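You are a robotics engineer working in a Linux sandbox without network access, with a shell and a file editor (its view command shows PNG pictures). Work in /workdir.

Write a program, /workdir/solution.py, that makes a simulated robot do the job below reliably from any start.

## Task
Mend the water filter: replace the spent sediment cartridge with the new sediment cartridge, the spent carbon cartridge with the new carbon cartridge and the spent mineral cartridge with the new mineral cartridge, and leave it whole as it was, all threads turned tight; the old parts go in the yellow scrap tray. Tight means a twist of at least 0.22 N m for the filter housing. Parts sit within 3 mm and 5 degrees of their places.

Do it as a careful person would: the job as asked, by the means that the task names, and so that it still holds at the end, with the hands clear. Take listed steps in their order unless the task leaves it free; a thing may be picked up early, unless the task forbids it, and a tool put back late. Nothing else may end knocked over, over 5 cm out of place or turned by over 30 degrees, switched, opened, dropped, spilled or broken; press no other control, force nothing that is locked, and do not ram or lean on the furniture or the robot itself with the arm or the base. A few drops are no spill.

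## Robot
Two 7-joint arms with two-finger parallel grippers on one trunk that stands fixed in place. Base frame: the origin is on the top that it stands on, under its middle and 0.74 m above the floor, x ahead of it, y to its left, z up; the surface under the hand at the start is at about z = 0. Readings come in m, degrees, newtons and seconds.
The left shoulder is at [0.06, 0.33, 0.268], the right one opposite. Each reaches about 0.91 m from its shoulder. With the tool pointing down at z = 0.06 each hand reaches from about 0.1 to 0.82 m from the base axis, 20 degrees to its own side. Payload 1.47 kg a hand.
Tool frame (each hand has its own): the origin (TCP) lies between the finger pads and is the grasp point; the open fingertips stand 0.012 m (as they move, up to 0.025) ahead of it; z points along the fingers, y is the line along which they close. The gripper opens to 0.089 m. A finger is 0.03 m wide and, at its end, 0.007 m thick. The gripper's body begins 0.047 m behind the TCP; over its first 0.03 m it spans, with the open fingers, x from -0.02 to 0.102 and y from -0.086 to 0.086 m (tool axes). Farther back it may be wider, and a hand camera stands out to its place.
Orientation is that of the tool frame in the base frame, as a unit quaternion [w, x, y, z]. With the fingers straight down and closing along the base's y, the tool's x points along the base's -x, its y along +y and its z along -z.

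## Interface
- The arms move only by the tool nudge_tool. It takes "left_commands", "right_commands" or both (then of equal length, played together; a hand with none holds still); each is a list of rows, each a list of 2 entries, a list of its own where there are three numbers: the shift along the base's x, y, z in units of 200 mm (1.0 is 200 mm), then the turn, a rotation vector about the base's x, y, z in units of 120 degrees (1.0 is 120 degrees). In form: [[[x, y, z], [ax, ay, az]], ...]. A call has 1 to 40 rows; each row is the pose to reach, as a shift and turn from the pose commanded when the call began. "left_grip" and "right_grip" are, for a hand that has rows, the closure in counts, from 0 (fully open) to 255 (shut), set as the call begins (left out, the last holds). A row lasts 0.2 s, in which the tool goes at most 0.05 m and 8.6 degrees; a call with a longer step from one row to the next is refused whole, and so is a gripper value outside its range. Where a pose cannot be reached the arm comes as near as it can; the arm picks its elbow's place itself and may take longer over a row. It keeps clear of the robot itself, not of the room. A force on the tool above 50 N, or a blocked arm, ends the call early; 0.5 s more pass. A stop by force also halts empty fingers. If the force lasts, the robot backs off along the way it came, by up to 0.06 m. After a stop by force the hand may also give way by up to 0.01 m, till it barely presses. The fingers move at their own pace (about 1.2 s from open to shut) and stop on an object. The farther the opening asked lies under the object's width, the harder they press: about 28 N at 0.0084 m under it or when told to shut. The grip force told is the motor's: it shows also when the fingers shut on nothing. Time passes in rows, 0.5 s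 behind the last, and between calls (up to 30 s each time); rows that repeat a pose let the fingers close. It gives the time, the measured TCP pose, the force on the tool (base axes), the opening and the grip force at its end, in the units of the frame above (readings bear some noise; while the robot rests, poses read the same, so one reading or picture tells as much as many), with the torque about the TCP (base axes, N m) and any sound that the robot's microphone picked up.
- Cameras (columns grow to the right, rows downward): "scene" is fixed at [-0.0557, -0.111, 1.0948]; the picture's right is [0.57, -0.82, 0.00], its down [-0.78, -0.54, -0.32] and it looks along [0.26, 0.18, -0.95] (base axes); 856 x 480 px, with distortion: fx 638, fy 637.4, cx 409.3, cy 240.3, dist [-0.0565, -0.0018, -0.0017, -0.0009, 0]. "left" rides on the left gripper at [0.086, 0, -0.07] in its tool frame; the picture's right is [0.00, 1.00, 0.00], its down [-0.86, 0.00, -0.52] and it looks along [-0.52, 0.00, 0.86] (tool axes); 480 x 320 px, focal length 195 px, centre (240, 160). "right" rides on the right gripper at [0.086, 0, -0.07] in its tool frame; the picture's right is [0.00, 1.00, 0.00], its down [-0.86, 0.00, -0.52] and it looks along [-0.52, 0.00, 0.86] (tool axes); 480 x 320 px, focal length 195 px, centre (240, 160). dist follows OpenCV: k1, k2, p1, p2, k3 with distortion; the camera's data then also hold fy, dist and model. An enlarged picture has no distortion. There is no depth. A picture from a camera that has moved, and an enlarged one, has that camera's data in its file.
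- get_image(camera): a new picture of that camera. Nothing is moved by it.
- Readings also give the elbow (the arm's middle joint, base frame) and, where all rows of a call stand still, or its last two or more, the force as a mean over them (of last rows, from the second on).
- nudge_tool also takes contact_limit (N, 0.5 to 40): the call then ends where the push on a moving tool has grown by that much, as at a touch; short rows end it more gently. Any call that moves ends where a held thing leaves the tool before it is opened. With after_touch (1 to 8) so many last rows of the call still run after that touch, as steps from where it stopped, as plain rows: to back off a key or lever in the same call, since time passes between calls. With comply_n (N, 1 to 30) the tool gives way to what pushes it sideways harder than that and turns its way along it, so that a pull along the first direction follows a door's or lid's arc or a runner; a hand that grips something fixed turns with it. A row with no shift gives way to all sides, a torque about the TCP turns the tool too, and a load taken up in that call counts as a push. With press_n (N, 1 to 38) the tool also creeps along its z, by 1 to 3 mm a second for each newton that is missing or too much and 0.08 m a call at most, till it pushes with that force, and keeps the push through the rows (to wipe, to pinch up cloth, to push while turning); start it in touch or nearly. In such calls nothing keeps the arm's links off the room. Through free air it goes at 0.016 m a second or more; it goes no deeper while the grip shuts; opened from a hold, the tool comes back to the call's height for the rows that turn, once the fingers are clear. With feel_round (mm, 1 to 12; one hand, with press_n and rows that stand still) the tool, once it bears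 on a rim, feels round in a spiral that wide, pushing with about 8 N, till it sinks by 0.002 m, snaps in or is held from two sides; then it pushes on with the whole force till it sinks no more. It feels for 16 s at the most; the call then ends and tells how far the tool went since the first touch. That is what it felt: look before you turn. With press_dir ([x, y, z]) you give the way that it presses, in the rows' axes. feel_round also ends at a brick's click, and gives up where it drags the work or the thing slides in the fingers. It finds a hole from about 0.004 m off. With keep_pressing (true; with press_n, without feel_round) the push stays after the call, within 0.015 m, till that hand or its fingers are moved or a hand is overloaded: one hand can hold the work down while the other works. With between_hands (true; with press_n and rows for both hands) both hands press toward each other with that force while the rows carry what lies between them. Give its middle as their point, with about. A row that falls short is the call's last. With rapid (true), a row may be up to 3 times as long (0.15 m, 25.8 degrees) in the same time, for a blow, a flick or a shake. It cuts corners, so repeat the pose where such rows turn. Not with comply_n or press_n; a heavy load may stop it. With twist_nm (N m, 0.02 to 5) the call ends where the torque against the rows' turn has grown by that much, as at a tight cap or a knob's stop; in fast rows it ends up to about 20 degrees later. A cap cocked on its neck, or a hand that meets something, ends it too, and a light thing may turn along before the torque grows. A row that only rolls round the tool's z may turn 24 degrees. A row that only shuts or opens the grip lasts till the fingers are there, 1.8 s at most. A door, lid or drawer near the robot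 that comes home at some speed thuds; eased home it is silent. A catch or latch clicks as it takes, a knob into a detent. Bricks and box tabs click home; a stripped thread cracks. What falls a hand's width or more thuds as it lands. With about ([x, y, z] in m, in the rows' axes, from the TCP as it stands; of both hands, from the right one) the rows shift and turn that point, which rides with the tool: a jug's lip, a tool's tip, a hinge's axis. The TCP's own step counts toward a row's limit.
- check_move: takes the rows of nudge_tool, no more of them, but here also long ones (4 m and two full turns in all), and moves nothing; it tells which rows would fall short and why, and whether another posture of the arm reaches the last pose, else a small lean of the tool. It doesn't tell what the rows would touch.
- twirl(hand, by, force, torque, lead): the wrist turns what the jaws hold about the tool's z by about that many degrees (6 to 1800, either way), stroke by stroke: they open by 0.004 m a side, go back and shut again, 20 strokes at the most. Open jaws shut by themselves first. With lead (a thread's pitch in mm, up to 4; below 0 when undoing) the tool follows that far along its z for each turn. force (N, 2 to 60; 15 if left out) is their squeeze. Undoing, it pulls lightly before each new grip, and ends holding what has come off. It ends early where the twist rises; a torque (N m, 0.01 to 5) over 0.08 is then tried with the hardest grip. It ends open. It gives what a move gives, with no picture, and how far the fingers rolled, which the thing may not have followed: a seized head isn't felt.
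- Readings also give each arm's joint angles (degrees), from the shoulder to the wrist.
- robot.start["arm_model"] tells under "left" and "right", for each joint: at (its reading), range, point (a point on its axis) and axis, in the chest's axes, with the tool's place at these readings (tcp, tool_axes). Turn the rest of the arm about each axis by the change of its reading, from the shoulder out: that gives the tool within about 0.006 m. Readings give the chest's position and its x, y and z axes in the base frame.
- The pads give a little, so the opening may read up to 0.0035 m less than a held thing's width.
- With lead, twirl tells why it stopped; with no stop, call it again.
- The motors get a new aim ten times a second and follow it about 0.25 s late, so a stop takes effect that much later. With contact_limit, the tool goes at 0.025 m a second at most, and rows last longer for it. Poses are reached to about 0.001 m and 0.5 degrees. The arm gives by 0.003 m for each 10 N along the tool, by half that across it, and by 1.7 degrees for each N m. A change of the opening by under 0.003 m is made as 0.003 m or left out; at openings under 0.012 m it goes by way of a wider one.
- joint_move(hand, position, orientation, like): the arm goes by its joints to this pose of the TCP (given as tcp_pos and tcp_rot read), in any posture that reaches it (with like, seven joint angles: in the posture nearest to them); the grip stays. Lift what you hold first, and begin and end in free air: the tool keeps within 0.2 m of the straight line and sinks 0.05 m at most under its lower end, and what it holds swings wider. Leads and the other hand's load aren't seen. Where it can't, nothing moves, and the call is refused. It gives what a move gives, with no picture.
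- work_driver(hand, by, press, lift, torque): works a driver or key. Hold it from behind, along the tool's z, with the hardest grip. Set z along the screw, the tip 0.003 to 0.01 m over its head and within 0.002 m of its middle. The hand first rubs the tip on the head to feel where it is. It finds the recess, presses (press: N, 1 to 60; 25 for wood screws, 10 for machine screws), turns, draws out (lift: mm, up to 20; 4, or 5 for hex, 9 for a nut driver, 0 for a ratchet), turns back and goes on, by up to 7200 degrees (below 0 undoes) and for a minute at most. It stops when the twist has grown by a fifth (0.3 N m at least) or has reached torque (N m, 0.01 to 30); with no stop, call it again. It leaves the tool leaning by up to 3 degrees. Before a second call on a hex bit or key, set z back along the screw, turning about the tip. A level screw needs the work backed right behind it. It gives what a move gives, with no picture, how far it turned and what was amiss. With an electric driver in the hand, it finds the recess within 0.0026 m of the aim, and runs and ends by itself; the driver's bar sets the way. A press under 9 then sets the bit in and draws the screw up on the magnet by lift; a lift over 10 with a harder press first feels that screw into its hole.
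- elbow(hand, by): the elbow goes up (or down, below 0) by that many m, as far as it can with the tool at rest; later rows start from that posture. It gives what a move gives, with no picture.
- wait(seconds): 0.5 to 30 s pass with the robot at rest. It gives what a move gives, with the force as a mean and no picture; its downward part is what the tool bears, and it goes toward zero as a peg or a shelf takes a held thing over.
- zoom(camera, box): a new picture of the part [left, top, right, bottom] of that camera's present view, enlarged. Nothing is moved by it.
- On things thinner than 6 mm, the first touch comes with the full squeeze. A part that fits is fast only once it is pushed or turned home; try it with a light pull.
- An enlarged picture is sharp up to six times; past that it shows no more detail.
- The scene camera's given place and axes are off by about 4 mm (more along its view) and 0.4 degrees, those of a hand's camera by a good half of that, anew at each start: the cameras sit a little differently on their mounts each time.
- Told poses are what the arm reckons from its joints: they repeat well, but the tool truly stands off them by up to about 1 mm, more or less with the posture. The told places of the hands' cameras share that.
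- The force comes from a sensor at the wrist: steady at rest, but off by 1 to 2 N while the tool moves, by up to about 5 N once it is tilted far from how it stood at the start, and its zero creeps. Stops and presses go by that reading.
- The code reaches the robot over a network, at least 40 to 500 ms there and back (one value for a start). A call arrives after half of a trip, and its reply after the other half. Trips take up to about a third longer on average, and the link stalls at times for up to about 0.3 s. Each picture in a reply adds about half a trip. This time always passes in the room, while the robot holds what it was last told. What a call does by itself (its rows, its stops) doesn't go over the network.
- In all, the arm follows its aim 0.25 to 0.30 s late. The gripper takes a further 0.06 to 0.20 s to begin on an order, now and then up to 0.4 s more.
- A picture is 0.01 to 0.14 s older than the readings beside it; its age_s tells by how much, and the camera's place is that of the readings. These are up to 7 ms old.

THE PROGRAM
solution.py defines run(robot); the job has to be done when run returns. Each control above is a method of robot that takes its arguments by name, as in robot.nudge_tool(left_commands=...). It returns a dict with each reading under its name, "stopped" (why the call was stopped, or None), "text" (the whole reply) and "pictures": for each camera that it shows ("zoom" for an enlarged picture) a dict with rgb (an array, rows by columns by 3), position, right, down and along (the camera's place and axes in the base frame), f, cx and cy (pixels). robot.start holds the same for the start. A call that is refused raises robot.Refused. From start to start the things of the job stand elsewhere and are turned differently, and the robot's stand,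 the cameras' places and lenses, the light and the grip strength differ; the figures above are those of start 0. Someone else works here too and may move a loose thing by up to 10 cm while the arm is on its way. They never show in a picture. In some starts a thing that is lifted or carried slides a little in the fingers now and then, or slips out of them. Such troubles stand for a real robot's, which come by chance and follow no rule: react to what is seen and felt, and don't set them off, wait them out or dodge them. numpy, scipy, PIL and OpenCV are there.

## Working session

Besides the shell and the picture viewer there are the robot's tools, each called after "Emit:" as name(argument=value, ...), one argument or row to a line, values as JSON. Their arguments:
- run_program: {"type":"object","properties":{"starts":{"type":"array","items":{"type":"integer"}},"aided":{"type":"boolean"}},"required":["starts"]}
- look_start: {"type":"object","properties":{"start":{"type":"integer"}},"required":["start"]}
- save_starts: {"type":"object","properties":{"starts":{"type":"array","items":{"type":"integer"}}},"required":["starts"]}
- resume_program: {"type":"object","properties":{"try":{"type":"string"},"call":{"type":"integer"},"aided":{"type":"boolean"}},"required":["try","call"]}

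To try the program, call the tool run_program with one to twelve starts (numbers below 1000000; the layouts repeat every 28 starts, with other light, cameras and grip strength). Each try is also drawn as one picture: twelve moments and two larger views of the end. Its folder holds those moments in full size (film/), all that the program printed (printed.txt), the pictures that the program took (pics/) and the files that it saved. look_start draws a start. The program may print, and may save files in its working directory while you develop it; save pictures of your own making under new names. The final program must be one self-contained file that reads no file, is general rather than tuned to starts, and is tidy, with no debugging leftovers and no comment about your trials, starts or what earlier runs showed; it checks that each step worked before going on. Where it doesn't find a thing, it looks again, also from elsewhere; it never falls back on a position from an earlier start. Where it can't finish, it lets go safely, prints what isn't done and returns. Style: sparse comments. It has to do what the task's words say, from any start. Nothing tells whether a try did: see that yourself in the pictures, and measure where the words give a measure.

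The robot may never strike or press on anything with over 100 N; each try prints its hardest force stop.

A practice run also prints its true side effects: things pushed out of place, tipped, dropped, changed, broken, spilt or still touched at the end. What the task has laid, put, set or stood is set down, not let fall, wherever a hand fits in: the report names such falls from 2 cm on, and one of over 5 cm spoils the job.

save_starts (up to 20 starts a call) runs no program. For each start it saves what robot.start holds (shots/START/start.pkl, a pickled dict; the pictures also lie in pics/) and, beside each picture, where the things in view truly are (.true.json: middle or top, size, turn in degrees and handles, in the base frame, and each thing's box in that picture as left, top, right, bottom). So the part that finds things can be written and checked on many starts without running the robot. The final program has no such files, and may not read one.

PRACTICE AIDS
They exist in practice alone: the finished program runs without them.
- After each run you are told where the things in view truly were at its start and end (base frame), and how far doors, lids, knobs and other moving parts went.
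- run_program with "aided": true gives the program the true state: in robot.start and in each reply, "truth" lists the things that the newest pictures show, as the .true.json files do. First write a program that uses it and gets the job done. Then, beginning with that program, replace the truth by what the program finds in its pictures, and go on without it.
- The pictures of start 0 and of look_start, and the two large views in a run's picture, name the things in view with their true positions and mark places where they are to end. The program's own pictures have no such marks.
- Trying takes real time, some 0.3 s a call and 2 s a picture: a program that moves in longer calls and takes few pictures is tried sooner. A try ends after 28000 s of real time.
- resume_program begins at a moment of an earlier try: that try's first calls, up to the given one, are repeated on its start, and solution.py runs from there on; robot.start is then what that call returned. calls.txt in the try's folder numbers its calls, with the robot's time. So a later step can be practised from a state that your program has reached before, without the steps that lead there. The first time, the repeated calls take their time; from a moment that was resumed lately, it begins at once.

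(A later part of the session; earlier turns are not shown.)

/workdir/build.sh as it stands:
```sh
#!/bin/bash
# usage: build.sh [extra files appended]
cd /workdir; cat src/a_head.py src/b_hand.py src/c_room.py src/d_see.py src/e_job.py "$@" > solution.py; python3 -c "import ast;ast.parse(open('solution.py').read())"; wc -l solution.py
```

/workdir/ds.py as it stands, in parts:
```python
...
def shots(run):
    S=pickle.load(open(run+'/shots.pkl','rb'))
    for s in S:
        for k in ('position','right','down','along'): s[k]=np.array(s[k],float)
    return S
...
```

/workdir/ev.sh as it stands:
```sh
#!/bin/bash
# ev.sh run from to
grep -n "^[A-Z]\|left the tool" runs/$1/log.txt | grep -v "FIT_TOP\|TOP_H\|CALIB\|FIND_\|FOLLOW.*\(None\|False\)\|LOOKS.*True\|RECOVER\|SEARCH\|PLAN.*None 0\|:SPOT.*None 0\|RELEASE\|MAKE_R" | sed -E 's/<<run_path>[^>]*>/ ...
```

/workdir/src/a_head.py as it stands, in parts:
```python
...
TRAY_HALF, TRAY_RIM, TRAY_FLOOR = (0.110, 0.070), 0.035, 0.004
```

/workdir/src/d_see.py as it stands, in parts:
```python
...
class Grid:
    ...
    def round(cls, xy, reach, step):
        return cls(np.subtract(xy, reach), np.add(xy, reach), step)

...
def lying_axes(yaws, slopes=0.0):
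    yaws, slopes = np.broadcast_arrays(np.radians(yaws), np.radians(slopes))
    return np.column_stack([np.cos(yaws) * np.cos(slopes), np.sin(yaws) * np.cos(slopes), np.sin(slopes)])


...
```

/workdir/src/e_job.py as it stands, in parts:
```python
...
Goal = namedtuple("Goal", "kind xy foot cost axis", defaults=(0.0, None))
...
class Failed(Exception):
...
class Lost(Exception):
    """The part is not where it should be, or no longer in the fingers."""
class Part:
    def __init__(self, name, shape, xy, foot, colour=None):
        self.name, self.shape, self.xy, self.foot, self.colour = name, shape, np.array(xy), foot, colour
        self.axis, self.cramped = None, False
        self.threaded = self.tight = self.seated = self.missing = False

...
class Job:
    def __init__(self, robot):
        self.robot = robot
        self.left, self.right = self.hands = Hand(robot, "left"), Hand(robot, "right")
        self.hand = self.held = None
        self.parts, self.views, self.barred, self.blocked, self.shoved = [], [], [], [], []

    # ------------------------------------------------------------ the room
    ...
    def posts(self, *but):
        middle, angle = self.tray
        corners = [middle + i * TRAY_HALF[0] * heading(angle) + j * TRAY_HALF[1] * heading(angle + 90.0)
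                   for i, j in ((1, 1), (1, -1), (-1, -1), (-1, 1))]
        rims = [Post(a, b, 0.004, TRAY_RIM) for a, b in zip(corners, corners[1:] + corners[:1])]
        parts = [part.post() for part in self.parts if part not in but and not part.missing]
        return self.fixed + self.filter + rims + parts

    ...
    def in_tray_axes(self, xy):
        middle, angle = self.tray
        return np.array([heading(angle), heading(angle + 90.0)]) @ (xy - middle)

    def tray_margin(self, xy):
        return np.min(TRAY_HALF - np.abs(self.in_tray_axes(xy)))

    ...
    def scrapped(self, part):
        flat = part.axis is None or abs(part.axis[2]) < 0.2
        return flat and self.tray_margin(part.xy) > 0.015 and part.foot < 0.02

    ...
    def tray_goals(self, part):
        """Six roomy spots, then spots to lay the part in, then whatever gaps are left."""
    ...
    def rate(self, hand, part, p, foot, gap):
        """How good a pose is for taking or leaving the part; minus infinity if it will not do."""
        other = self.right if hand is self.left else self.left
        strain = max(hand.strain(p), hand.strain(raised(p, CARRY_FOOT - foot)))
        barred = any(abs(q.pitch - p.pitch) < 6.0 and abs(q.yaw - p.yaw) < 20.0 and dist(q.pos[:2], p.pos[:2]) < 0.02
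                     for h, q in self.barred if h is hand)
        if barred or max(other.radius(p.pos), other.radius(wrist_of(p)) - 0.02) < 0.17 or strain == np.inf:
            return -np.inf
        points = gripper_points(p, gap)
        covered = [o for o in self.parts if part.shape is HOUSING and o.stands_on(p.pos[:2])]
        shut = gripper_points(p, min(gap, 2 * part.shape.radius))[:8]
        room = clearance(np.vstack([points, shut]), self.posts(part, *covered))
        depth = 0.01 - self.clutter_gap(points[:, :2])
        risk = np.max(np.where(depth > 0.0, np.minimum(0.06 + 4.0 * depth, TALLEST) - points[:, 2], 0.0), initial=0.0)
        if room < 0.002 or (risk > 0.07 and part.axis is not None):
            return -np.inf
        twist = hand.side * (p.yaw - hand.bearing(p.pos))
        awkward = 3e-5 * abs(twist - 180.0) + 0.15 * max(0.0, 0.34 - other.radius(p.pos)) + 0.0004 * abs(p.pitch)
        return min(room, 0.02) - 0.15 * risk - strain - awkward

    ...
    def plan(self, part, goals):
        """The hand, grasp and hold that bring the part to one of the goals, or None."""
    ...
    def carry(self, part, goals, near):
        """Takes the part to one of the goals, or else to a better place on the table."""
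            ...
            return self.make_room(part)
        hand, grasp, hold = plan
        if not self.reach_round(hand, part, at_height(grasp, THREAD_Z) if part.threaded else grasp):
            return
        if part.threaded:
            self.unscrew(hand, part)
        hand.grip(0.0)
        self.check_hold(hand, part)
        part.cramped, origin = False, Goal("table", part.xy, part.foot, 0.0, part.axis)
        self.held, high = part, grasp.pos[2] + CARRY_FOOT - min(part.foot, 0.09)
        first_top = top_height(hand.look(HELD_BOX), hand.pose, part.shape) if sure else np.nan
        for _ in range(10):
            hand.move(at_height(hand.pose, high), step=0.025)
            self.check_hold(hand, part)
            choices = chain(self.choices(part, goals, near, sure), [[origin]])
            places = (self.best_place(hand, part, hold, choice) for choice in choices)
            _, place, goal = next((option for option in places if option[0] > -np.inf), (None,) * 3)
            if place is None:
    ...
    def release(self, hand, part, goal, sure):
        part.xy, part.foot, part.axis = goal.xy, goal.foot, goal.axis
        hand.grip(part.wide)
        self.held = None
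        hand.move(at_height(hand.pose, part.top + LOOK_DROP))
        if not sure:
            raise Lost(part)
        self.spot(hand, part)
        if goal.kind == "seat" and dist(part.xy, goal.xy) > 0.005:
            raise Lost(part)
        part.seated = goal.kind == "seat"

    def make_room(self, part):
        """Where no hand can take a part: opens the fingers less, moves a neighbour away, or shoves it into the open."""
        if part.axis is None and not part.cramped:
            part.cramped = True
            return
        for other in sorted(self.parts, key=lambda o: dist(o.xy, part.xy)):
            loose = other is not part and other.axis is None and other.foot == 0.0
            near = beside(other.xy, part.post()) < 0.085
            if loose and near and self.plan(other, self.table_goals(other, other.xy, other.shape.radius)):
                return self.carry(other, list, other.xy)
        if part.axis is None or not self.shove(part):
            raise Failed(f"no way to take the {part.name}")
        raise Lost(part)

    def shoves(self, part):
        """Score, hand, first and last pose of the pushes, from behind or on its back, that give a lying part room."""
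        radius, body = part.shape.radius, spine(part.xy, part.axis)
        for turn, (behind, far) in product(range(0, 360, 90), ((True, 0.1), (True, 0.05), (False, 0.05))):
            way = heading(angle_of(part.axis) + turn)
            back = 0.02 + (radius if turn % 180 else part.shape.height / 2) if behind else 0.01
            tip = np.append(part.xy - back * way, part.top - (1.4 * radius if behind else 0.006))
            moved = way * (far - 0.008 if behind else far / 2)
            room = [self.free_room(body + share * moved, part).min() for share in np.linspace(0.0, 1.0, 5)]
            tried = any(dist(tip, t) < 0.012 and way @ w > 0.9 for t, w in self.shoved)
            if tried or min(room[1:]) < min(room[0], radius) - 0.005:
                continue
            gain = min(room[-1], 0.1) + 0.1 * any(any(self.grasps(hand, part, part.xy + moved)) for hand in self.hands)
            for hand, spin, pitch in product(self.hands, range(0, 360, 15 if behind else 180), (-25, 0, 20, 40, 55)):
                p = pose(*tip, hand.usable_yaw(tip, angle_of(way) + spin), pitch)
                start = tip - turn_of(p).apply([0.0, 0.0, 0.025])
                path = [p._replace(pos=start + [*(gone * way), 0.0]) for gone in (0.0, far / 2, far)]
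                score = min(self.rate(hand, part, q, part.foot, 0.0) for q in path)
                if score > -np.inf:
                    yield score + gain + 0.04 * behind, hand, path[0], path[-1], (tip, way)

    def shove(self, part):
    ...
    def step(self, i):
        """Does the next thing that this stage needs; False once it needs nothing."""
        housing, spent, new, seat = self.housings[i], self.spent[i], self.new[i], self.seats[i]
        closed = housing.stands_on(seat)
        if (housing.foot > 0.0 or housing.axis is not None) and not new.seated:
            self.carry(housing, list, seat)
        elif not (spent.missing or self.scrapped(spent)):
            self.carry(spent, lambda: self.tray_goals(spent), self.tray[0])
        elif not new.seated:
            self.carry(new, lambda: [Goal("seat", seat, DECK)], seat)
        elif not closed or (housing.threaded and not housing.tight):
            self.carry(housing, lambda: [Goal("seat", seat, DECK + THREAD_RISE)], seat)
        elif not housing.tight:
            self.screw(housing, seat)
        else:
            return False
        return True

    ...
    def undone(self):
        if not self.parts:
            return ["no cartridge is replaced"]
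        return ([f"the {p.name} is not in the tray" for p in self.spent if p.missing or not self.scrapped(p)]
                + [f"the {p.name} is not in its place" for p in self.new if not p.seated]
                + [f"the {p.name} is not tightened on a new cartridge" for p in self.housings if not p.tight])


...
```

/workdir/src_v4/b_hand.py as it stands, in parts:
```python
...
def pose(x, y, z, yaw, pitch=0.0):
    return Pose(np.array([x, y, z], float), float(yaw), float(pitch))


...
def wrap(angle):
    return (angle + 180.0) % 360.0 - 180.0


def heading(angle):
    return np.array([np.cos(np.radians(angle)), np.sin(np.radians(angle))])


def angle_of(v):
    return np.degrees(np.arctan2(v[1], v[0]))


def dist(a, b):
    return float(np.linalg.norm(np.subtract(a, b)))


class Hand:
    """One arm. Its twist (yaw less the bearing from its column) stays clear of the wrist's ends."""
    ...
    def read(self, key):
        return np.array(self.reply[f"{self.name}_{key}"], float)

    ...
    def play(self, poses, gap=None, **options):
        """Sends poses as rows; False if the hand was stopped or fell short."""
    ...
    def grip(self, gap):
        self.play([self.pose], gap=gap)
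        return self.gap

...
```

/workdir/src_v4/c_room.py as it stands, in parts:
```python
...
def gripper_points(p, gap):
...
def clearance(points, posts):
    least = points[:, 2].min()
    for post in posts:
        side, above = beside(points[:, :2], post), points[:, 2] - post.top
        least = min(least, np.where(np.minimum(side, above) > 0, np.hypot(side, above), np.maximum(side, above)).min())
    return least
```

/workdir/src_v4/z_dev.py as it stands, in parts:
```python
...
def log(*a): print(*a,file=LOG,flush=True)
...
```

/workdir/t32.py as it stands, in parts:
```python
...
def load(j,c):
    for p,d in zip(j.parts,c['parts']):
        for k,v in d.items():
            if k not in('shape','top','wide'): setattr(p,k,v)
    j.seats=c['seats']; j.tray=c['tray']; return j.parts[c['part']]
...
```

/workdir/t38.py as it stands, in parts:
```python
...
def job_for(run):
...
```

Emit:
run_program(
  starts=[197,199,203,180],
  aided=true,
)

```text
start 197: the program ran to its end; ended at 1324 s after 635 calls; force stops 0; side effects: none; picture: runs/029_start197/film.png
truly, at the start (base frame, m): new sediment cartridge middle [0.245, 0.37, 0.05], turned -92.0 degrees; new carbon cartridge middle [0.318, 0.338, 0.05], turned -86.0 degrees; new mineral cartridge middle [0.076, 0.128, 0.05], turned 125.0 degrees; filter housing middle [0.22, 0.23, 0.091], turned -90.0 degrees; filter housing middle [0.22, 0.13, 0.091], turned -90.0 degrees; filter housing middle [0.22, 0.03, 0.091], turned -90.0 degrees; spent sediment cartridge middle [0.22, 0.23, 0.08], turned -90.0 degrees; spent carbon cartridge middle [0.22, 0.13, 0.08], turned -90.0 degrees; spent mineral cartridge middle [0.22, 0.03, 0.08], turned -90.0 degrees; yellow scrap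 tray top [0.303, -0.212, 0.004], turned -82.0 degrees; water filter leaflet middle [0.517, 0.22, 0.133], turned -81.0 degrees; water filter base middle [0.22, 0.11, 0.088], turned -90.0 degrees; spindle bridge middle [0.325, 0.57, 0.01], turned -90.0 degrees; mill top board middle [0.21, 0.54, 0.017], turned -90.0 degrees; mill back wall middle [0.19, 0.645, 0.031], turned 0.0 degrees; grounds drawer middle [0.333, 0.71, 0.028], turned -90.0 degrees
truly, at the end (base frame, m): new sediment cartridge middle [0.219, 0.231, 0.08], turned -152.0 degrees; new carbon cartridge middle [0.22, 0.13, 0.08], turned -93.0 degrees; new mineral cartridge middle [0.219, 0.031, 0.08], turned -106.0 degrees; filter housing middle [0.22, 0.23, 0.091], turned 125.0 degrees; filter housing middle [0.22, 0.13, 0.091], turned -178.0 degrees; filter housing middle [0.22, 0.03, 0.091], turned 176.0 degrees; spent sediment cartridge middle [0.347, -0.208, 0.024], turned 8.0 degrees; spent carbon cartridge middle [0.232, -0.193, 0.054], turned -110.0 degrees; spent mineral cartridge middle [0.241, -0.249, 0.054], turned 140.0 degrees; yellow scrap tray top [0.309, -0.224, 0.004], turned -82.0 degrees
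EVENT 394.3 right blocked; EVENT 395.7 right blocked; dropped over tray; EVENT 577.5 right blocked; set down again; The filter is mended.
elbow -0.3619 time 1323.9

start 199: the program ran to its end; ended at 1660 s after 976 calls; force stops 0; side effects: none; picture: runs/029_start199/film.png
truly, at the start (base frame, m): new sediment cartridge middle [0.12, 0.028, 0.05], turned 39.0 degrees; new carbon cartridge middle [0.389, 0.081, 0.05], turned 89.0 degrees; new mineral cartridge middle [0.394, -0.013, 0.05], turned -168.0 degrees; filter housing middle [0.32, -0.12, 0.091], turned -90.0 degrees; filter housing middle [0.32, -0.22, 0.091], turned -90.0 degrees; filter housing middle [0.32, -0.32, 0.091], turned -90.0 degrees; spent sediment cartridge middle [0.32, -0.12, 0.08], turned -90.0 degrees; spent carbon cartridge middle [0.32, -0.22, 0.08], turned -90.0 degrees; spent mineral cartridge middle [0.32, -0.32, 0.08], turned -90.0 degrees; water filter leaflet middle [0.58, -0.167, 0.133], turned -91.0 degrees; water filter base middle [0.32, -0.24, 0.088], turned -90.0 degrees; yellow scrap tray middle [0.209, -0.525, 0.018], turned -82.0 degrees; spindle bridge middle [0.425, 0.22, 0.01], turned -90.0 degrees; mill top board middle [0.31, 0.19, 0.017], turned -90.0 degrees
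truly, at the end (base frame, m): new sediment cartridge middle [0.321, -0.121, 0.08], turned 108.0 degrees; new carbon cartridge middle [0.32, -0.219, 0.08], turned 136.0 degrees; new mineral cartridge middle [0.319, -0.32, 0.08], turned -155.0 degrees; filter housing middle [0.32, -0.12, 0.091], turned -177.0 degrees; filter housing middle [0.32, -0.22, 0.091], turned -167.0 degrees; filter housing middle [0.319, -0.32, 0.091], turned -168.0 degrees; spent sediment cartridge middle [0.164, -0.526, 0.024], turned -169.0 degrees; spent carbon cartridge middle [0.222, -0.562, 0.054], turned 166.0 degrees; spent mineral cartridge middle [0.203, -0.501, 0.054], turned 162.0 degrees
dropped over tray; set down again; EVENT 1145.8 right slip; EVENT 1291.8 right slip; The filter is mended.
elbow -0.4991 time 1660.3

start 203: the program ran to its end; ended at 1145 s after 614 calls; force stops 0; side effects: none; picture: runs/029_start203/film.png
truly, at the start (base frame, m): new sediment cartridge middle [0.213, -0.186, 0.05], turned -153.0 degrees; new carbon cartridge middle [0.422, -0.292, 0.05], turned -104.0 degrees; new mineral cartridge middle [0.417, -0.151, 0.05], turned 70.0 degrees; filter housing middle [0.32, -0.12, 0.091], turned -90.0 degrees; filter housing middle [0.32, -0.22, 0.091], turned -90.0 degrees; filter housing middle [0.32, -0.32, 0.091], turned -90.0 degrees; spent sediment cartridge middle [0.32, -0.12, 0.08], turned -90.0 degrees; spent carbon cartridge middle [0.32, -0.22, 0.08], turned -90.0 degrees; spent mineral cartridge middle [0.32, -0.32, 0.08], turned -90.0 degrees; water filter leaflet middle [0.58, -0.303, 0.133], turned -84.0 degrees; water filter base middle [0.32, -0.24, 0.088], turned -90.0 degrees; yellow scrap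 tray middle [0.195, -0.541, 0.018], turned -72.0 degrees; mill top board middle [0.31, 0.19, 0.017], turned -90.0 degrees; spindle bridge middle [0.425, 0.22, 0.01], turned -90.0 degrees
truly, at the end (base frame, m): new sediment cartridge middle [0.32, -0.118, 0.08], turned -157.0 degrees; new carbon cartridge middle [0.319, -0.218, 0.08], turned -60.0 degrees; new mineral cartridge middle [0.319, -0.319, 0.08], turned 77.0 degrees; filter housing middle [0.32, -0.119, 0.091], turned -178.0 degrees; filter housing middle [0.32, -0.219, 0.091], turned -139.0 degrees; filter housing middle [0.32, -0.319, 0.091], turned -134.0 degrees; spent sediment cartridge middle [0.149, -0.562, 0.024], turned -162.0 degrees; spent carbon cartridge middle [0.263, -0.557, 0.054], turned -176.0 degrees; spent mineral cartridge middle [0.245, -0.501, 0.054], turned 164.0 degrees; yellow scrap tray top [0.2, -0.544, 0.004], turned -70.0 degrees
dropped over tray; set down again; The filter is mended.
elbow -0.482 time 1145.2

start 180: the program ran to its end; ended at 1514 s after 790 calls; force stops 0; side effects: none; picture: runs/029_start180/film.png
truly, at the start (base frame, m): new sediment cartridge middle [0.122, 0.135, 0.05], turned 32.0 degrees; new carbon cartridge middle [0.279, 0.268, 0.05], turned -158.0 degrees; new mineral cartridge middle [0.497, 0.202, 0.05], turned 135.0 degrees; filter housing middle [0.32, 0.08, 0.091], turned -90.0 degrees; filter housing middle [0.32, -0.02, 0.091], turned -90.0 degrees; filter housing middle [0.32, -0.12, 0.091], turned -90.0 degrees; spent sediment cartridge middle [0.32, 0.08, 0.08], turned -90.0 degrees; spent carbon cartridge middle [0.32, -0.02, 0.08], turned -90.0 degrees; spent mineral cartridge middle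 [0.32, -0.12, 0.08], turned -90.0 degrees; yellow scrap tray top [0.259, -0.369, 0.004], turned -91.0 degrees; water filter leaflet middle [0.555, -0.067, 0.133], turned -83.0 degrees; water filter base middle [0.32, -0.04, 0.088], turned -90.0 degrees; yellow scrap tray middle [0.259, -0.369, 0.018], turned -91.0 degrees; spindle bridge middle [0.425, 0.42, 0.01], turned -90.0 degrees; mill top board middle [0.31, 0.39, 0.017], turned -90.0 degrees; mill back wall middle [0.29, 0.495, 0.031], turned 0.0 degrees
truly, at the end (base frame, m): new sediment cartridge middle [0.319, 0.08, 0.08], turned 63.0 degrees; new carbon cartridge middle [0.319, -0.02, 0.08], turned -151.0 degrees; new mineral cartridge middle [0.32, -0.12, 0.08], turned 101.0 degrees; filter housing middle [0.32, 0.08, 0.091], turned -177.0 degrees; filter housing middle [0.32, -0.02, 0.091], turned -81.0 degrees; filter housing middle [0.32, -0.12, 0.091], turned -110.0 degrees; spent sediment cartridge middle [0.301, -0.372, 0.024], turned -92.0 degrees; spent carbon cartridge middle [0.199, -0.407, 0.054], turned 116.0 degrees; spent mineral cartridge middle [0.222, -0.332, 0.054], turned -159.0 degrees; yellow scrap tray top [0.26, -0.37, 0.004], turned -91.0 degrees
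dropped over tray; set down again; EVENT 540.4 left slip; EVENT 1398.3 left slip; The filter is mended.
elbow -0.4619 time 1513.8
```

```bash
cd /workdir && for s in 197 199 203 180; do echo == $s; n=$(grep -n "DROPPED over" runs/029_start$s/log.txt | cut -d: -f1); ./ev.sh 029_start$s $n $((n+260)) 170 | grep "spent sed\|SHOVE\|FEEL" | grep -v "CANDID" | head -14; done; grep -n -B4 -A3 "blocked" runs/029_start197/log.txt | cut -c1-260
```

```text
== 197
307:STUDY (<spent sediment [ 0.362 -0.174] 0.030 None>,[ 0.371 -0.176],0.004,[ 0.955 0.251 -0.155]) -> None
316:STUDY (<spent sediment [ 0.362 -0.174] 0.030 None>,[ 0.362 -0.187 ],-0.002,[-0.971 -0.132 0.198]) -> None
325:STUDY (<spent sediment [ 0.362 -0.174] 0.030 None>,[ 0.362 -0.185],-0.006,[ 0.992 0.104 -0.056]) -> None
342:STUDY (<spent sediment [ 0.362 -0.174] 0.030 None>,[ 0.393 -0.289],0.004,[0.988 0.115 0.100]) -> ([ 0.393 -0.289],0,[0.995 0.095 0. ])
354:PLAN (<spent sediment [ 0.393 -0.289] 0.000 [1. 0.1 0. ]>) -> (right,([ 0.393 -0.289 0.030],-174.546,-25),(65,0.050,0.009))
358:FEEL_DOWN (([ 0.393 -0.289 0.030],-174.546,-25),5) -> 0.000
391:STUDY (<spent sediment [ 0.393 -0.289] 0.000 [1. 0.1 0. ]>,[ 0.364 -0.181],0.024,[0.750 0.634 0.184]) -> ([ 0.362 -0.180],0.023,[-0.736 -0.575 -0.355])
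402:PLAN (<spent sediment [ 0.362 -0.180] 0.023 [-0.74 -0.58 -0.36]>) -> (left,([ 0.382 -0.165 0.063],37.968,0),(-69.181,0.080,-0.009))
406:FEEL_DOWN (([ 0.382 -0.165 0.063],37.968,0),5) -> 0.000
415:FEEL_DOWN (([ 0.341 -0.176 0.016],98.020,20.818),4) -> 0.022
416:SET_DOWN (left,<spent sediment [ 0.362 -0.180] 0.023 [-0.74 -0.58 -0.36]>,([ 0.341 -0.176 0.034],98.020,20.818),(tray,[ 0.346 -0.206 ],0.004,0)) -> True
450:STUDY (<spent sediment [ 0.346 -0.206 ] 0.004 [-0.14 0.99 0. ]>,[ 0.346 -0.206],0.009,[-0.132 0.990 0.023]) -> ([ 0.346 -0.209],0.004,[-0.139 0.990 0. ])
469:FEEL_DOWN (([0.245 0.370 0.084 ],192.858,0),5) -> 0.000
482:FEEL_DOWN (([0.219 0.230 0.106 ],133.081,0),4) -> 0.008
== 199
125:STUDY (<spent sediment [ 0.140 -0.572] 0.030 None>,[ 0.224 -0.571],0.006,[-0.982 -0.140 -0.119]) -> ([ 0.221 -0.572],0.004,[-0.990 -0.136 0. ])
135:PLAN (<spent sediment [ 0.221 -0.572] 0.004 [-0.99 -0.14 0. ]>) -> (right,([ 0.251 -0.568 0.034],-172.185,0),(90,0.080,0.009))
139:FEEL_DOWN (([ 0.251 -0.568 0.034],-172.185,0),5) -> 0.000
148:FEEL_DOWN (([ 0.173 -0.556 0.016],-261.854,0),4) -> 0.029
149:SET_DOWN (right,<spent sediment [ 0.221 -0.572] 0.004 [-0.99 -0.14 0. ]>,([ 0.173 -0.556 0.034],-261.854,0),(tray,[ 0.169 -0.526],0.004,0)) -> True
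182:STUDY (<spent sediment [ 0.224 -0.547] 0.004 [ 0.14 -0.99 -0. ]>,[ 0.167 -0.523],0.010,[ 0.097 -0.989 -0.104]) -> ([ 0.17 -0.524],0.004,[ 0.145 -0.989 0. ])
201:FEEL_DOWN (([0.120 0.029 0.084 ],56.236,0),5) -> 0.000
214:FEEL_DOWN (([ 0.320 -0.119 0.106 ],120.077,0),4) -> 0.008
233:FEEL_DOWN (([ 0.139 -0.098 0.112 ],-108.952,0),5) -> 0.000
246:FEEL_DOWN (([ 0.320 -0.119 0.14 ],-141.099,0),4) -> 0.008
263:FEEL_DOWN (([ 0.320 -0.120 0.148 ],-16.099,0),5) -> 0.000
289:FEEL_DOWN (([ 0.319 -0.219 0.145 ],-142.067,0),5) -> 0.000
310:FEEL_DOWN (([ 0.16 -0.06 0.094],-110.323,0),4) -> 0.017
328:FEEL_DOWN (([ 0.320 -0.219 0.114 ],-141.868,0),5) -> 0.000
== 203
125:STUDY (<spent sediment [ 0.138 -0.598] 0.030 None>,[ 0.202 -0.561],0.006,[-0.963 -0.264 -0.041]) -> ([ 0.204 -0.561],0.004,[-0.961 -0.275 0. ])
135:PLAN (<spent sediment [ 0.204 -0.561] 0.004 [-0.96 -0.28 0. ]>) -> (right,([ 0.175 -0.569 0.034],-343.988,0),(90,0.080,0.009))
139:FEEL_DOWN (([ 0.175 -0.569 0.034],-343.988,0),5) -> 0.000
148:FEEL_DOWN (([ 0.158 -0.592 0.016],-252.052,0),4) -> 0.017
149:SET_DOWN (right,<spent sediment [ 0.204 -0.561] 0.004 [-0.96 -0.28 0. ]>,([ 0.158 -0.592 0.034],-252.052,0),(tray,[ 0.149 -0.564],0.004,0)) -> True
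182:STUDY (<spent sediment [ 0.149 -0.564] 0.004 [ 0.31 -0.95 -0. ]>,[ 0.148 -0.562],0.002,[ 0.335 -0.940 0.053]) -> ([ 0.149 -0.565],0.011,[ 0.313 -0.949 0.005])
200:FEEL_DOWN (([ 0.213 -0.184 0.084 ],-136.548,0),5) -> 0.000
213:FEEL_DOWN (([ 0.320 -0.117 0.106 ],-140.839,0),4) -> 0.008
231:FEEL_DOWN (([ 0.159 -0.039 0.112 ],-108.773,0),5) -> 0.000
243:FEEL_DOWN (([ 0.320 -0.117 0.14 ],-140.839,0),4) -> 0.008
260:FEEL_DOWN (([ 0.320 -0.119 0.148 ],-15.839,0),5) -> 0.000
286:FEEL_DOWN (([ 0.32 -0.217 0.145 ],-142.067,0),5) -> 0.000
307:FEEL_DOWN (([ 0.16 -0.06 0.094],-110.323,0),4) -> 0.018
324:FEEL_DOWN (([ 0.158 -0.058 0.112 ],-110.006,-32),5) -> 0.000
== 180
127:STUDY (<spent sediment [ 0.321 -0.401] 0.030 None>,[ 0.314 -0.389],0.028,[-0.032 0.948 -0.314]) -> ([ 0.313 -0.389],0.022,[ 0.028 -0.938 0.343])
137:PLAN (<spent sediment [ 0.313 -0.389] 0.022 [ 0.03 -0.94 0.34]>) -> (right,([ 0.314 -0.414 0.062],-268.270,22),(91.927,0.080,0.009))
141:FEEL_DOWN (([ 0.314 -0.414 0.062],-268.270,22),5) -> 0.000
150:FEEL_DOWN (([ 0.331 -0.372 0.016],-182.037,1.927),4) -> 0.021
151:SET_DOWN (right,<spent sediment [ 0.313 -0.389] 0.022 [ 0.03 -0.94 0.34]>,([ 0.331 -0.372 0.034],-182.037,1.927),(tray,[ 0.301 -0.371],0.004,0)) -> True
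184:STUDY (<spent sediment [ 0.301 -0.371] 0.004 [ 1. -0.04 0. ]>,[ 0.301 -0.372],0.011,[ 0.997 -0.037 0.060]) -> ([ 0.300 -0.372 ],0.004,[ 0.999 -0.043 0. ])
203:FEEL_DOWN (([0.121 0.133 0.084 ],107.553,0),5) -> 0.000
216:FEEL_DOWN (([0.318 0.078 0.106 ],135.808,0),4) -> 0.008
234:FEEL_DOWN (([0.159 0.019 0.112 ],107.780,0),5) -> 0.000
247:FEEL_DOWN (([0.318 0.078 0.14 ],135.808,0),4) -> 0.008
264:FEEL_DOWN (([0.321 0.079 0.148 ],260.808,0),5) -> 0.000
290:FEEL_DOWN (([ 0.318 -0.021 0.145 ],126.395,0),5) -> 0.000
311:FEEL_DOWN (([0.16 0.04 0.094],109.025,0),4) -> 0.016
330:FEEL_DOWN (([ 0.320 -0.021 0.114 ],-54.928,-22),5) -> 0.000
218-  384.6 r n=0 p=[0.3594, 0.1388, 0.2272] F=[0.8, 1.0, -1.2] Tz=0.03 g=0.0576 el=-0.288 q=[  29   -1   27  133  136   22 -145]   
219-  shot 42 step/carry
220-LOOKS_FREE (View,(table,[0.36 0.14],0.0000,0.0186)) -> True 0.0s
221-  386.4 r n=3 p=[0.3597, 0.1384, 0.1972] F=[0.5, 1.0, -1.4] Tz=0.01 g=0.0576 el=-0.2791 q=[  28    3   27  134  141   25 -153]   
222:  394.3 r n=8 p=[0.3624, 0.1411, 0.0323] F=[0.4, 0.5, -1.8] Tz=0.01 g=0.0576 el=-0.1988 q=[  42   29    9  132  154   46 -175] {'contact_limit': 4.0} stopped in row 8 (right hand): the arm was blocked (forearm on something outside); the commanded pose is n
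223:  395.7 r n=3 p=[0.3663, 0.1452, 0.0329] F=[0.5, 0.9, -1.7] Tz=0.0 g=0.0576 el=-0.1961 q=[  42   30    9  131  154   47 -176] {'contact_limit': 4.0} stopped in row 2 (right hand): the arm was blocked; the commanded pose is now the measured one the right fo
224-FEEL_DOWN (([0.3595 0.1386 0.009 ],-107.5500,65.0000),4.0000) -> 0.0239 0.0s
225-SET_DOWN (right,<sediment housing [ 0.5197 -0.121 ] 0.000 [0.5  0.87 0.  ]>,([0.3595 0.1386 0.027 ],-107.5500,65.0000),(table,[0.36 0.14],0.0000,0.0186)) -> True 0.0s
226-  397.4 r n=1 p=[0.3664, 0.1453, 0.0329] F=[0.4, 0.7, -0.8] Tz=0.01 g=0.0799 el=-0.1961 q=[  42   30    9  131  154   47 -176] {'right_grip': 26}  the right forearm leant on something, up to 6 N | stops so far: 2
--
335-  572.0 r n=2 p=[0.5132, -0.2752, 0.3002] F=[0.5, -0.2, 0.0] Tz=-0.01 g=0.0887 el=-0.324 q=[  1  -4   6 110   0  74   0] {'right_grip': 0}  stops so far: 2
336-  shot 74 search/study/study
337-  shot 75 search/study/study
338-  574.6 r n=0 p=[0.3575, -0.293, 0.2996] F=[0.8, -0.3, 0.1] Tz=-0.01 g=0.0887 el=-0.3439 q=[  7 -36   0 137   0  79   0]   stops so far: 2
339:  577.5 r n=8 p=[0.3585, -0.2936, 0.3002] F=[0.3, -0.2, 0.1] Tz=-0.01 g=0.0887 el=-0.3619 q=[ 13 -36  -4 137  -3  79 -42] {'right_grip': 0} stopped in row 5 (right hand): the arm was blocked (forearm on something outside); the commanded pose is now the mea
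340-  shot 76 search/study/study
341-  shot 77 search/study/study
342-STUDY (<spent sediment cartridge [ 0.3628 -0.1744] 0.030 None>,[ 0.3937 -0.2896],0.0042,[0.9882 0.1155 0.1007]) -> ([ 0.3937 -0.2893],0.0000,[0.9955 0.095  0.    ]) 0.6s
```

```bash
cd /workdir && sed -n 133,183p runs/029_start199/log.txt | cut -c1-190 | grep -v "n=6\|n=1 " | head -40; python3 - <<'E'
import pickle
S=pickle.load(open('/workdir/runs/029_start199/shots.pkl','rb')); last=None
for i,s in enumerate(S):
    h=[(t.get('centre'),t.get('yaw'),t.get('tilt')) for t in s['truth'] if 'tray' in t['name'] and 'centre' in t]
    if h and h!=last: print(i,s['tag'],h)
    last=h or last
E
```

```text
MOVE_SEATS ({1: array([ 0.31967157, -0.21952109]), 2: array([ 0.31955509, -0.31949374])},0.0025) -> None 0.0s
RECOVER (<spent sediment cartridge [ 0.2215 -0.5723] 0.004 [-0.99 -0.14  0.  ]>) -> None 33.5s
PLAN (<spent sediment cartridge [ 0.2215 -0.5723] 0.004 [-0.99 -0.14  0.  ]>,((tray,[ 0.1526 -0.5583],0.0040,0.0000),(tray,[ 0.1444 -0.5009],0.0040,0.0000),(tray,[ 0.2179 -0.549 ],0.0040,0.0
  187.2 r n=0 p=[0.2512, -0.5687, 0.23] F=[-0.2, 0.3, 0.4] Tz=0.0 g=0.0888 el=-0.243 q=[-50 -33  -1 146   0  67 -59]   
  188.8 r n=3 p=[0.251, -0.5686, 0.2304] F=[0.0, 0.2, 0.3] Tz=0.0 g=0.0647 el=-0.242 q=[-50 -33  -1 146   0  67 -59] {'right_grip': 69}  
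  197.2 r n=8 p=[0.251, -0.568, 0.0345] F=[0.0, 0.1, 0.5] Tz=0.01 g=0.0647 el=-0.3492 q=[-48  -6  -3 162   0  24 -59] {'contact_limit': 5.0}  
FEEL_DOWN (([ 0.2512 -0.5682  0.0345],-172.1856,0.0000),5.0000) -> 0.0000 0.0s
  205.4 r n=10 p=[0.2512, -0.5682, 0.2306] F=[-0.3, 0.2, -1.4] Tz=0.0 g=0.0436 el=-0.2429 q=[-49 -33  -2 146  -1  66 -58]   
  207.8 r n=0 p=[0.1735, -0.5563, 0.2295] F=[-0.1, 0.1, -1.5] Tz=0.0 g=0.0436 el=-0.1778 q=[-62 -46  -1 154  -1  72  19]   
  shot 30 step/carry
LOOKS_FREE (View,(tray,[ 0.1693 -0.5266],0.0040,0.0000)) -> True 0.0s
  209.1 r n=3 p=[0.1734, -0.556, 0.2001] F=[-0.1, 0.0, -1.2] Tz=0.0 g=0.0436 el=-0.1821 q=[-62 -44  -1 158  -1  66  19]   
  216.0 r n=8 p=[0.173, -0.5568, 0.0515] F=[0.0, 0.0, -1.4] Tz=0.0 g=0.0436 el=-0.283 q=[-61 -21  -3 172  -1  30  19] {'contact_limit': 4.0} stopped in row 7 (right hand): the force on the t
  217.2 r n=4 p=[0.1741, -0.5565, 0.0462] F=[-0.2, -0.5, 0.5] Tz=0.04 g=0.0436 el=-0.2899 q=[-61 -19  -4 172  -1  28  18] {'contact_limit': 4.0} stopped in row 2 (right hand): the force on t
FEEL_DOWN (([ 0.1735 -0.5563  0.0165],-261.8542,0.0000),4.0000) -> 0.0297 0.0s
SET_DOWN (right,<spent sediment cartridge [ 0.2215 -0.5723] 0.004 [-0.99 -0.14  0.  ]>,([ 0.1735 -0.5563  0.0345],-261.8542,0.0000),(tray,[ 0.1693 -0.5266],0.0040,0.0000)) -> True 0.0s
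  220.0 r n=5 p=[0.1741, -0.5562, 0.1256] F=[0.2, 0.0, 0.5] Tz=0.0 g=0.0647 el=-0.2121 q=[-61 -37  -2 167  -2  50  20]   
RELEASE (right,<spent sediment cartridge [ 0.1693 -0.5266] 0.004 [ 0.14 -0.99 -0.  ]>,(tray,[ 0.1693 -0.5266],0.0040,0.0000),False) raised Lost(<<run_path>.Part object at 0x7fb2c3961940>)
  223.0 r n=8 p=[0.1735, -0.556, 0.2303] F=[-0.1, -0.1, 0.3] Tz=0.0 g=0.0647 el=-0.1801 q=[-60 -46  -2 154  -2  72  21]   
  226.2 r n=0 p=[0.3366, -0.213, 0.33] F=[0.0, -0.2, 0.5] Tz=0.0 g=0.0647 el=-0.3789 q=[  23  -35    0  132    0   83 -100]   
  shot 31 recover/views_over
  shot 32 recover/views_over
  shot 33 recover/views_over
MOVE_SEATS ({1: array([ 0.318, -0.218]), 2: array([ 0.32 , -0.318])},0.0070) -> None 0.0s
FOLLOW_FILTER ((View,View,View)) -> None 0.1s
  235.7 r n=0 p=[0.2055, -0.5925, 0.3302] F=[0.1, 0.0, 0.4] Tz=0.0 g=0.0888 el=-0.225 q=[-58 -35  -2 131  -1  84 -98]   
  shot 34 recover/views_over
  shot 35 recover/views_over
  shot 36 recover/views_over
FIND_TRAY (Grid) -> ([ 0.2186 -0.5029],-82.9005) 0.1s
FOLLOW_TRAY ((View,View,View)) -> True 0.1s
CANDIDATES ((View,View,View,View),[ 0.2241 -0.5476],<spent sediment cartridge [ 0.2241 -0.5476] 0.004 [ 0.14 -0.99 -0.  ]>) -> ((0.9671,[ 0.1677 -0.5235],0.0106,[ 0.0979 -0.9897 -0.1042]),(0
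  272.5 r n=0 p=[0.179, -0.643, 0.3003] F=[0.0, 0.1, 0.7] Tz=0.02 g=0.0888 el=-0.2451 q=[-68 -28  -1 132  -1  77   0]   
  273.5 r n=2 p=[0.1793, -0.6427, 0.3002] F=[0.0, 0.2, 0.4] Tz=0.02 g=0.0888 el=-0.2419 q=[-70 -28   1 132   0  77  15] {'right_grip': 0}  
  shot 37 search/study/study
  shot 38 search/study/study
  275.2 r n=0 p=[0.2976, -0.5131, 0.2997] F=[0.1, -0.1, 0.4] Tz=0.02 g=0.0888 el=-0.2539 q=[-37 -36  -1 137   0  79   0]   
  276.4 r n=3 p=[0.2975, -0.5136, 0.3004] F=[-0.1, 0.0, 0.4] Tz=0.02 g=0.0888 el=-0.2801 q=[-26 -36  -9 137  -5  79 -37] {'right_grip': 0}  
  shot 39 search/study/study
  shot 40 search/study/study
4 survey/look_round [([0.209, -0.525, 0.018], -82.0, 0)]
21 recover/views_over [([0.21, -0.528, 0.018], -83.0, 0)]
30 step/carry [([0.216, -0.513, 0.212], -172.0, 0)]
31 recover/views_over [([0.215, -0.512, 0.033], -172.0, 13)]
60 release/spot [([0.219, -0.514, 0.034], -171.0, 9)]
72 step/carry [([0.219, -0.515, 0.034], -171.0, 9)]
75 step/carry [([0.22, -0.515, 0.034], -171.0, 9)]
177 recover/views_over [([0.206, -0.506, 0.018], -169.0, 0)]
```

```bash
cd /workdir && python3 - <<'E'
def sub(f,a,b):
    s=open(f).read(); assert s.count(a)==1,(f,a,s.count(a)); open(f,'w').write(s.replace(a,b))
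f='src/e_job.py'
sub(f,'''        shut = gripper_points(p, min(gap, 2 * part.shape.radius))[:8]
        room = clearance(np.vstack([points, shut]), self.posts(part, *covered))
''','''        closing = [gripper_points(p, min(gap, 2 * part.shape.radius - less))[:8] for less in (0.0, 0.014)]
        room = clearance(np.vstack([points, *closing]), self.posts(part, *covered))
''')
sub(f,"self.threaded = self.tight = self.seated = self.missing = False","self.threaded = self.tight = self.seated = self.missing = self.lifted = False")
sub(f,'''        self.hand = self.held = None
''','''        self.hand = self.held = None
        self.retakes = 8
''')
sub(f,'''        part.cramped, origin = False, Goal("table", part.xy, part.foot, 0.0, part.axis)
''','''        part.cramped, part.lifted, origin = False, True, Goal("table", part.xy, part.foot, 0.0, part.axis)
''')
sub(f,'''        hand.grip(part.wide)
        self.held = None
''','''        hand.grip(part.wide)
        self.held, part.lifted = None, False
''')
sub(f,'''        if part.axis is None or not self.shove(part):
            raise Failed(f"no way to take the {part.name}")
        raise Lost(part)
''','''        if part.axis is not None and self.shove(part):
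            raise Lost(part)
        if part not in self.spent or not self.scrapped(part):
            raise Failed(f"no way to take the {part.name}")
''')
sub(f,'''        elif not new.seated:
            self.carry(new,''','''        elif spent.lifted and not spent.missing and self.retakes:
            # It fell into the tray: it is taken up and set down again.
            self.retakes -= 1
            self.carry(spent, lambda: self.tray_goals(spent), self.tray[0])
        elif not new.seated:
            self.carry(new,''')
sub(f,'''        return ([f"the {p.name} is not in the tray" for p in self.spent if p.missing or not self.scrapped(p)]
''','''        astray = [p for p in self.spent if p.missing or p.lifted or not self.scrapped(p)]
        return ([f"the {p.name} is not set down in the tray" for p in astray]
''')
E
cat > src/z_tray.py <<'E'

# ---- practice: let a spent cartridge fall over the tray
STATE={}
_swing=Hand.swing
def mode(job): return int(1e4*abs(job.robot.start['right_tcp_pos'][0]))
def swing(self,goal,hang=0.02):
    job=self.robot.job
    if job.held is not None and job.held is job.spent[mode(job)%3] and not STATE and job.tray_margin(goal.pos[:2])>0:
        STATE['d']=1; rng=np.random.default_rng(mode(job)); way=goal.pos-self.pose.pos; way/=np.linalg.norm(way)
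        aim=goal._replace(pos=np.append(job.tray[0]+(goal.pos[:2]-job.tray[0])*rng.uniform(0.2,1),goal.pos[2])-0.02*way)
        if _swing(self,aim,hang):
            d=way*rng.choice([0.003,0.006,0.01]); self.play([aim._replace(pos=aim.pos+d*k) for k in (1,2,3,4)],gap=self.gap+0.007); self.play([self.pose],gap=0.0)
            self.reply=dict(self.reply,stopped='the held thing left the tool'); log('DROPPED over tray'); print('dropped',job.held.name[6:9],end='; ')
        return False
    return _swing(self,goal,hang)
Hand.swing=swing
_mend=Job.mend
def mend(self,i):
    if i>mode(self)%3: raise Failed('enough; retakes left %d, shoves %d, lifted %s'%(self.retakes,len(self.shoved),[p.lifted for p in self.spent]))
    _mend(self,i)
    if i==2: print('retakes left',self.retakes,'shoves',len(self.shoved),end='; ')
Job.mend=mend; Job.undone=lambda s:[]
E
./build.sh src/z_dev.py src/z_tray.py; awk 'length>120' src/[a-e]_*.py; python3 - <<'E'
import pickle,glob
import re
for s in (180,181,184,197,198,199,200,201,202,203,204,205):
    l=open(f'/workdir/runs/027_start{s}/calls.txt').read()[:0]
E
cat > t61.py <<'E'
from t38 import *
j=job_for('runs/027_start199'); p=j.spent[0]; j.housings[0].xy=np.array([0.14,-0.1]); j.housings[0].foot=0; j.housings[0].threaded=False
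m,a=j.tray; j.reachable=lambda *a:True
for al,ac,da in [(0,0.0455,0),(0.05,0.0455,0),(0.05,-0.0455,0),(0,0.035,0),(0,0.025,0),(0.085,0,90),(0.085,0.015,90),(-0.085,0,90),(0.06,0,90),(0.05,0.02,45),(0.045,0.035,10)]:
    p.xy=m+al*heading(a)+ac*heading(a+90); p.foot=TRAY_FLOOR; p.axis=lying_axes([a+da])[0]
    t=time.time(); pl=j.plan(p,j.tray_goals(p)); O=[] if pl else sorted(j.shoves(p),key=lambda o:-o[0])
    print(al,ac,da,bool(pl),len(O),*[f'{o[0]:.2f} tip {j.in_tray_axes(o[4][0][:2]).round(3)} z {o[4][0][2]:.3f} way {round(wrap(angle_of(o[4][1])-a))} far {dist(o[2].pos,o[3].pos):.2f} p{o[2].pitch}' for o in O[:1]],round(time.time()-t))
E
python3 t61.py
```

```text
1551 solution.py
0 0.0455 0 False 100 0.06 tip [0.07  0.045] z 0.017 way 180 far 0.05 p0.0 1
0.05 0.0455 0 False 11 0.03 tip [0.06  0.045] z 0.041 way 180 far 0.05 p0.0 1
0.05 -0.0455 0 False 13 0.03 tip [ 0.06  -0.046] z 0.041 way 180 far 0.05 p0.0 1
0 0.035 0 False 126 0.19 tip [-0.     0.076] z 0.017 way -90 far 0.05 p-25.0 1
0 0.025 0 False 150 0.18 tip [-0.     0.035] z 0.041 way -90 far 0.05 p0.0 1
0.085 0 90 False 13 0.15 tip [0.126 0.   ] z 0.017 way 180 far 0.10 p40.0 1
0.085 0.015 90 False 16 0.13 tip [0.126 0.015] z 0.017 way 180 far 0.10 p40.0 1
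-0.085 0 90 False 9 0.14 tip [-0.126 -0.   ] z 0.017 way 0 far 0.10 p55.0 1
0.06 0 90 False 26 0.17 tip [0.101 0.   ] z 0.017 way 180 far 0.10 p0.0 1
0.05 0.02 45 True 0 0
0.045 0.035 10 False 23 0.16 tip [0.114 0.047] z 0.017 way -170 far 0.10 p0.0 1
```

```bash
cd /workdir && python3 - <<'E'
def sub(f,a,b):
    s=open(f).read(); assert s.count(a)==1,(f,a,s.count(a)); open(f,'w').write(s.replace(a,b))
f='src/e_job.py'
sub(f,'''                path = [p._replace(pos=start + [*(gone * way), 0.0]) for gone in (0.0, far / 2, far)]
                score = min(self.rate(hand, part, q, part.foot, 0.0) for q in path)
''','''                path = [p._replace(pos=start + [*(gone * way), 0.0]) for gone in np.arange(0.0, far + 0.005, 0.01)]
                score = min(self.rate(hand, part, q, part.foot, 0.0) for q in path)
''')
sub(f,"if part.axis is None and not part.cramped:","if not part.cramped:")
E
sed -i 's/p.foot=TRAY_FLOOR;/p.foot=TRAY_FLOOR; p.cramped=True;/' t61.py; python3 t61.py
```

```text
0 0.0455 0 False 98 0.15 tip [-0.     0.055] z 0.041 way -90 far 0.05 p-25.0 3
0.05 0.0455 0 False 11 0.12 tip [0.05  0.055] z 0.041 way -90 far 0.05 p0.0 3
0.05 -0.0455 0 False 13 0.12 tip [ 0.05  -0.056] z 0.041 way 90 far 0.05 p0.0 4
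0 0.035 0 False 122 0.16 tip [-0.     0.045] z 0.041 way -90 far 0.05 p0.0 2
0 0.025 0 False 147 0.18 tip [-0.     0.035] z 0.041 way -90 far 0.05 p0.0 2
0.085 0 90 False 8 0.13 tip [0.095 0.   ] z 0.041 way 180 far 0.05 p0.0 2
0.085 0.015 90 False 13 0.12 tip [0.095 0.015] z 0.041 way 180 far 0.05 p0.0 2
-0.085 0 90 False 8 0.13 tip [-0.095 -0.   ] z 0.041 way 0 far 0.05 p0.0 1
0.06 0 90 True 0 0
0.05 0.02 45 True 0 0
0.045 0.035 10 False 14 0.13 tip [0.043 0.045] z 0.041 way -80 far 0.05 p0.0 2
```

```bash
cd /workdir && ./build.sh src/z_dev.py src/z_tray.py
```

```text
1551 solution.py
```

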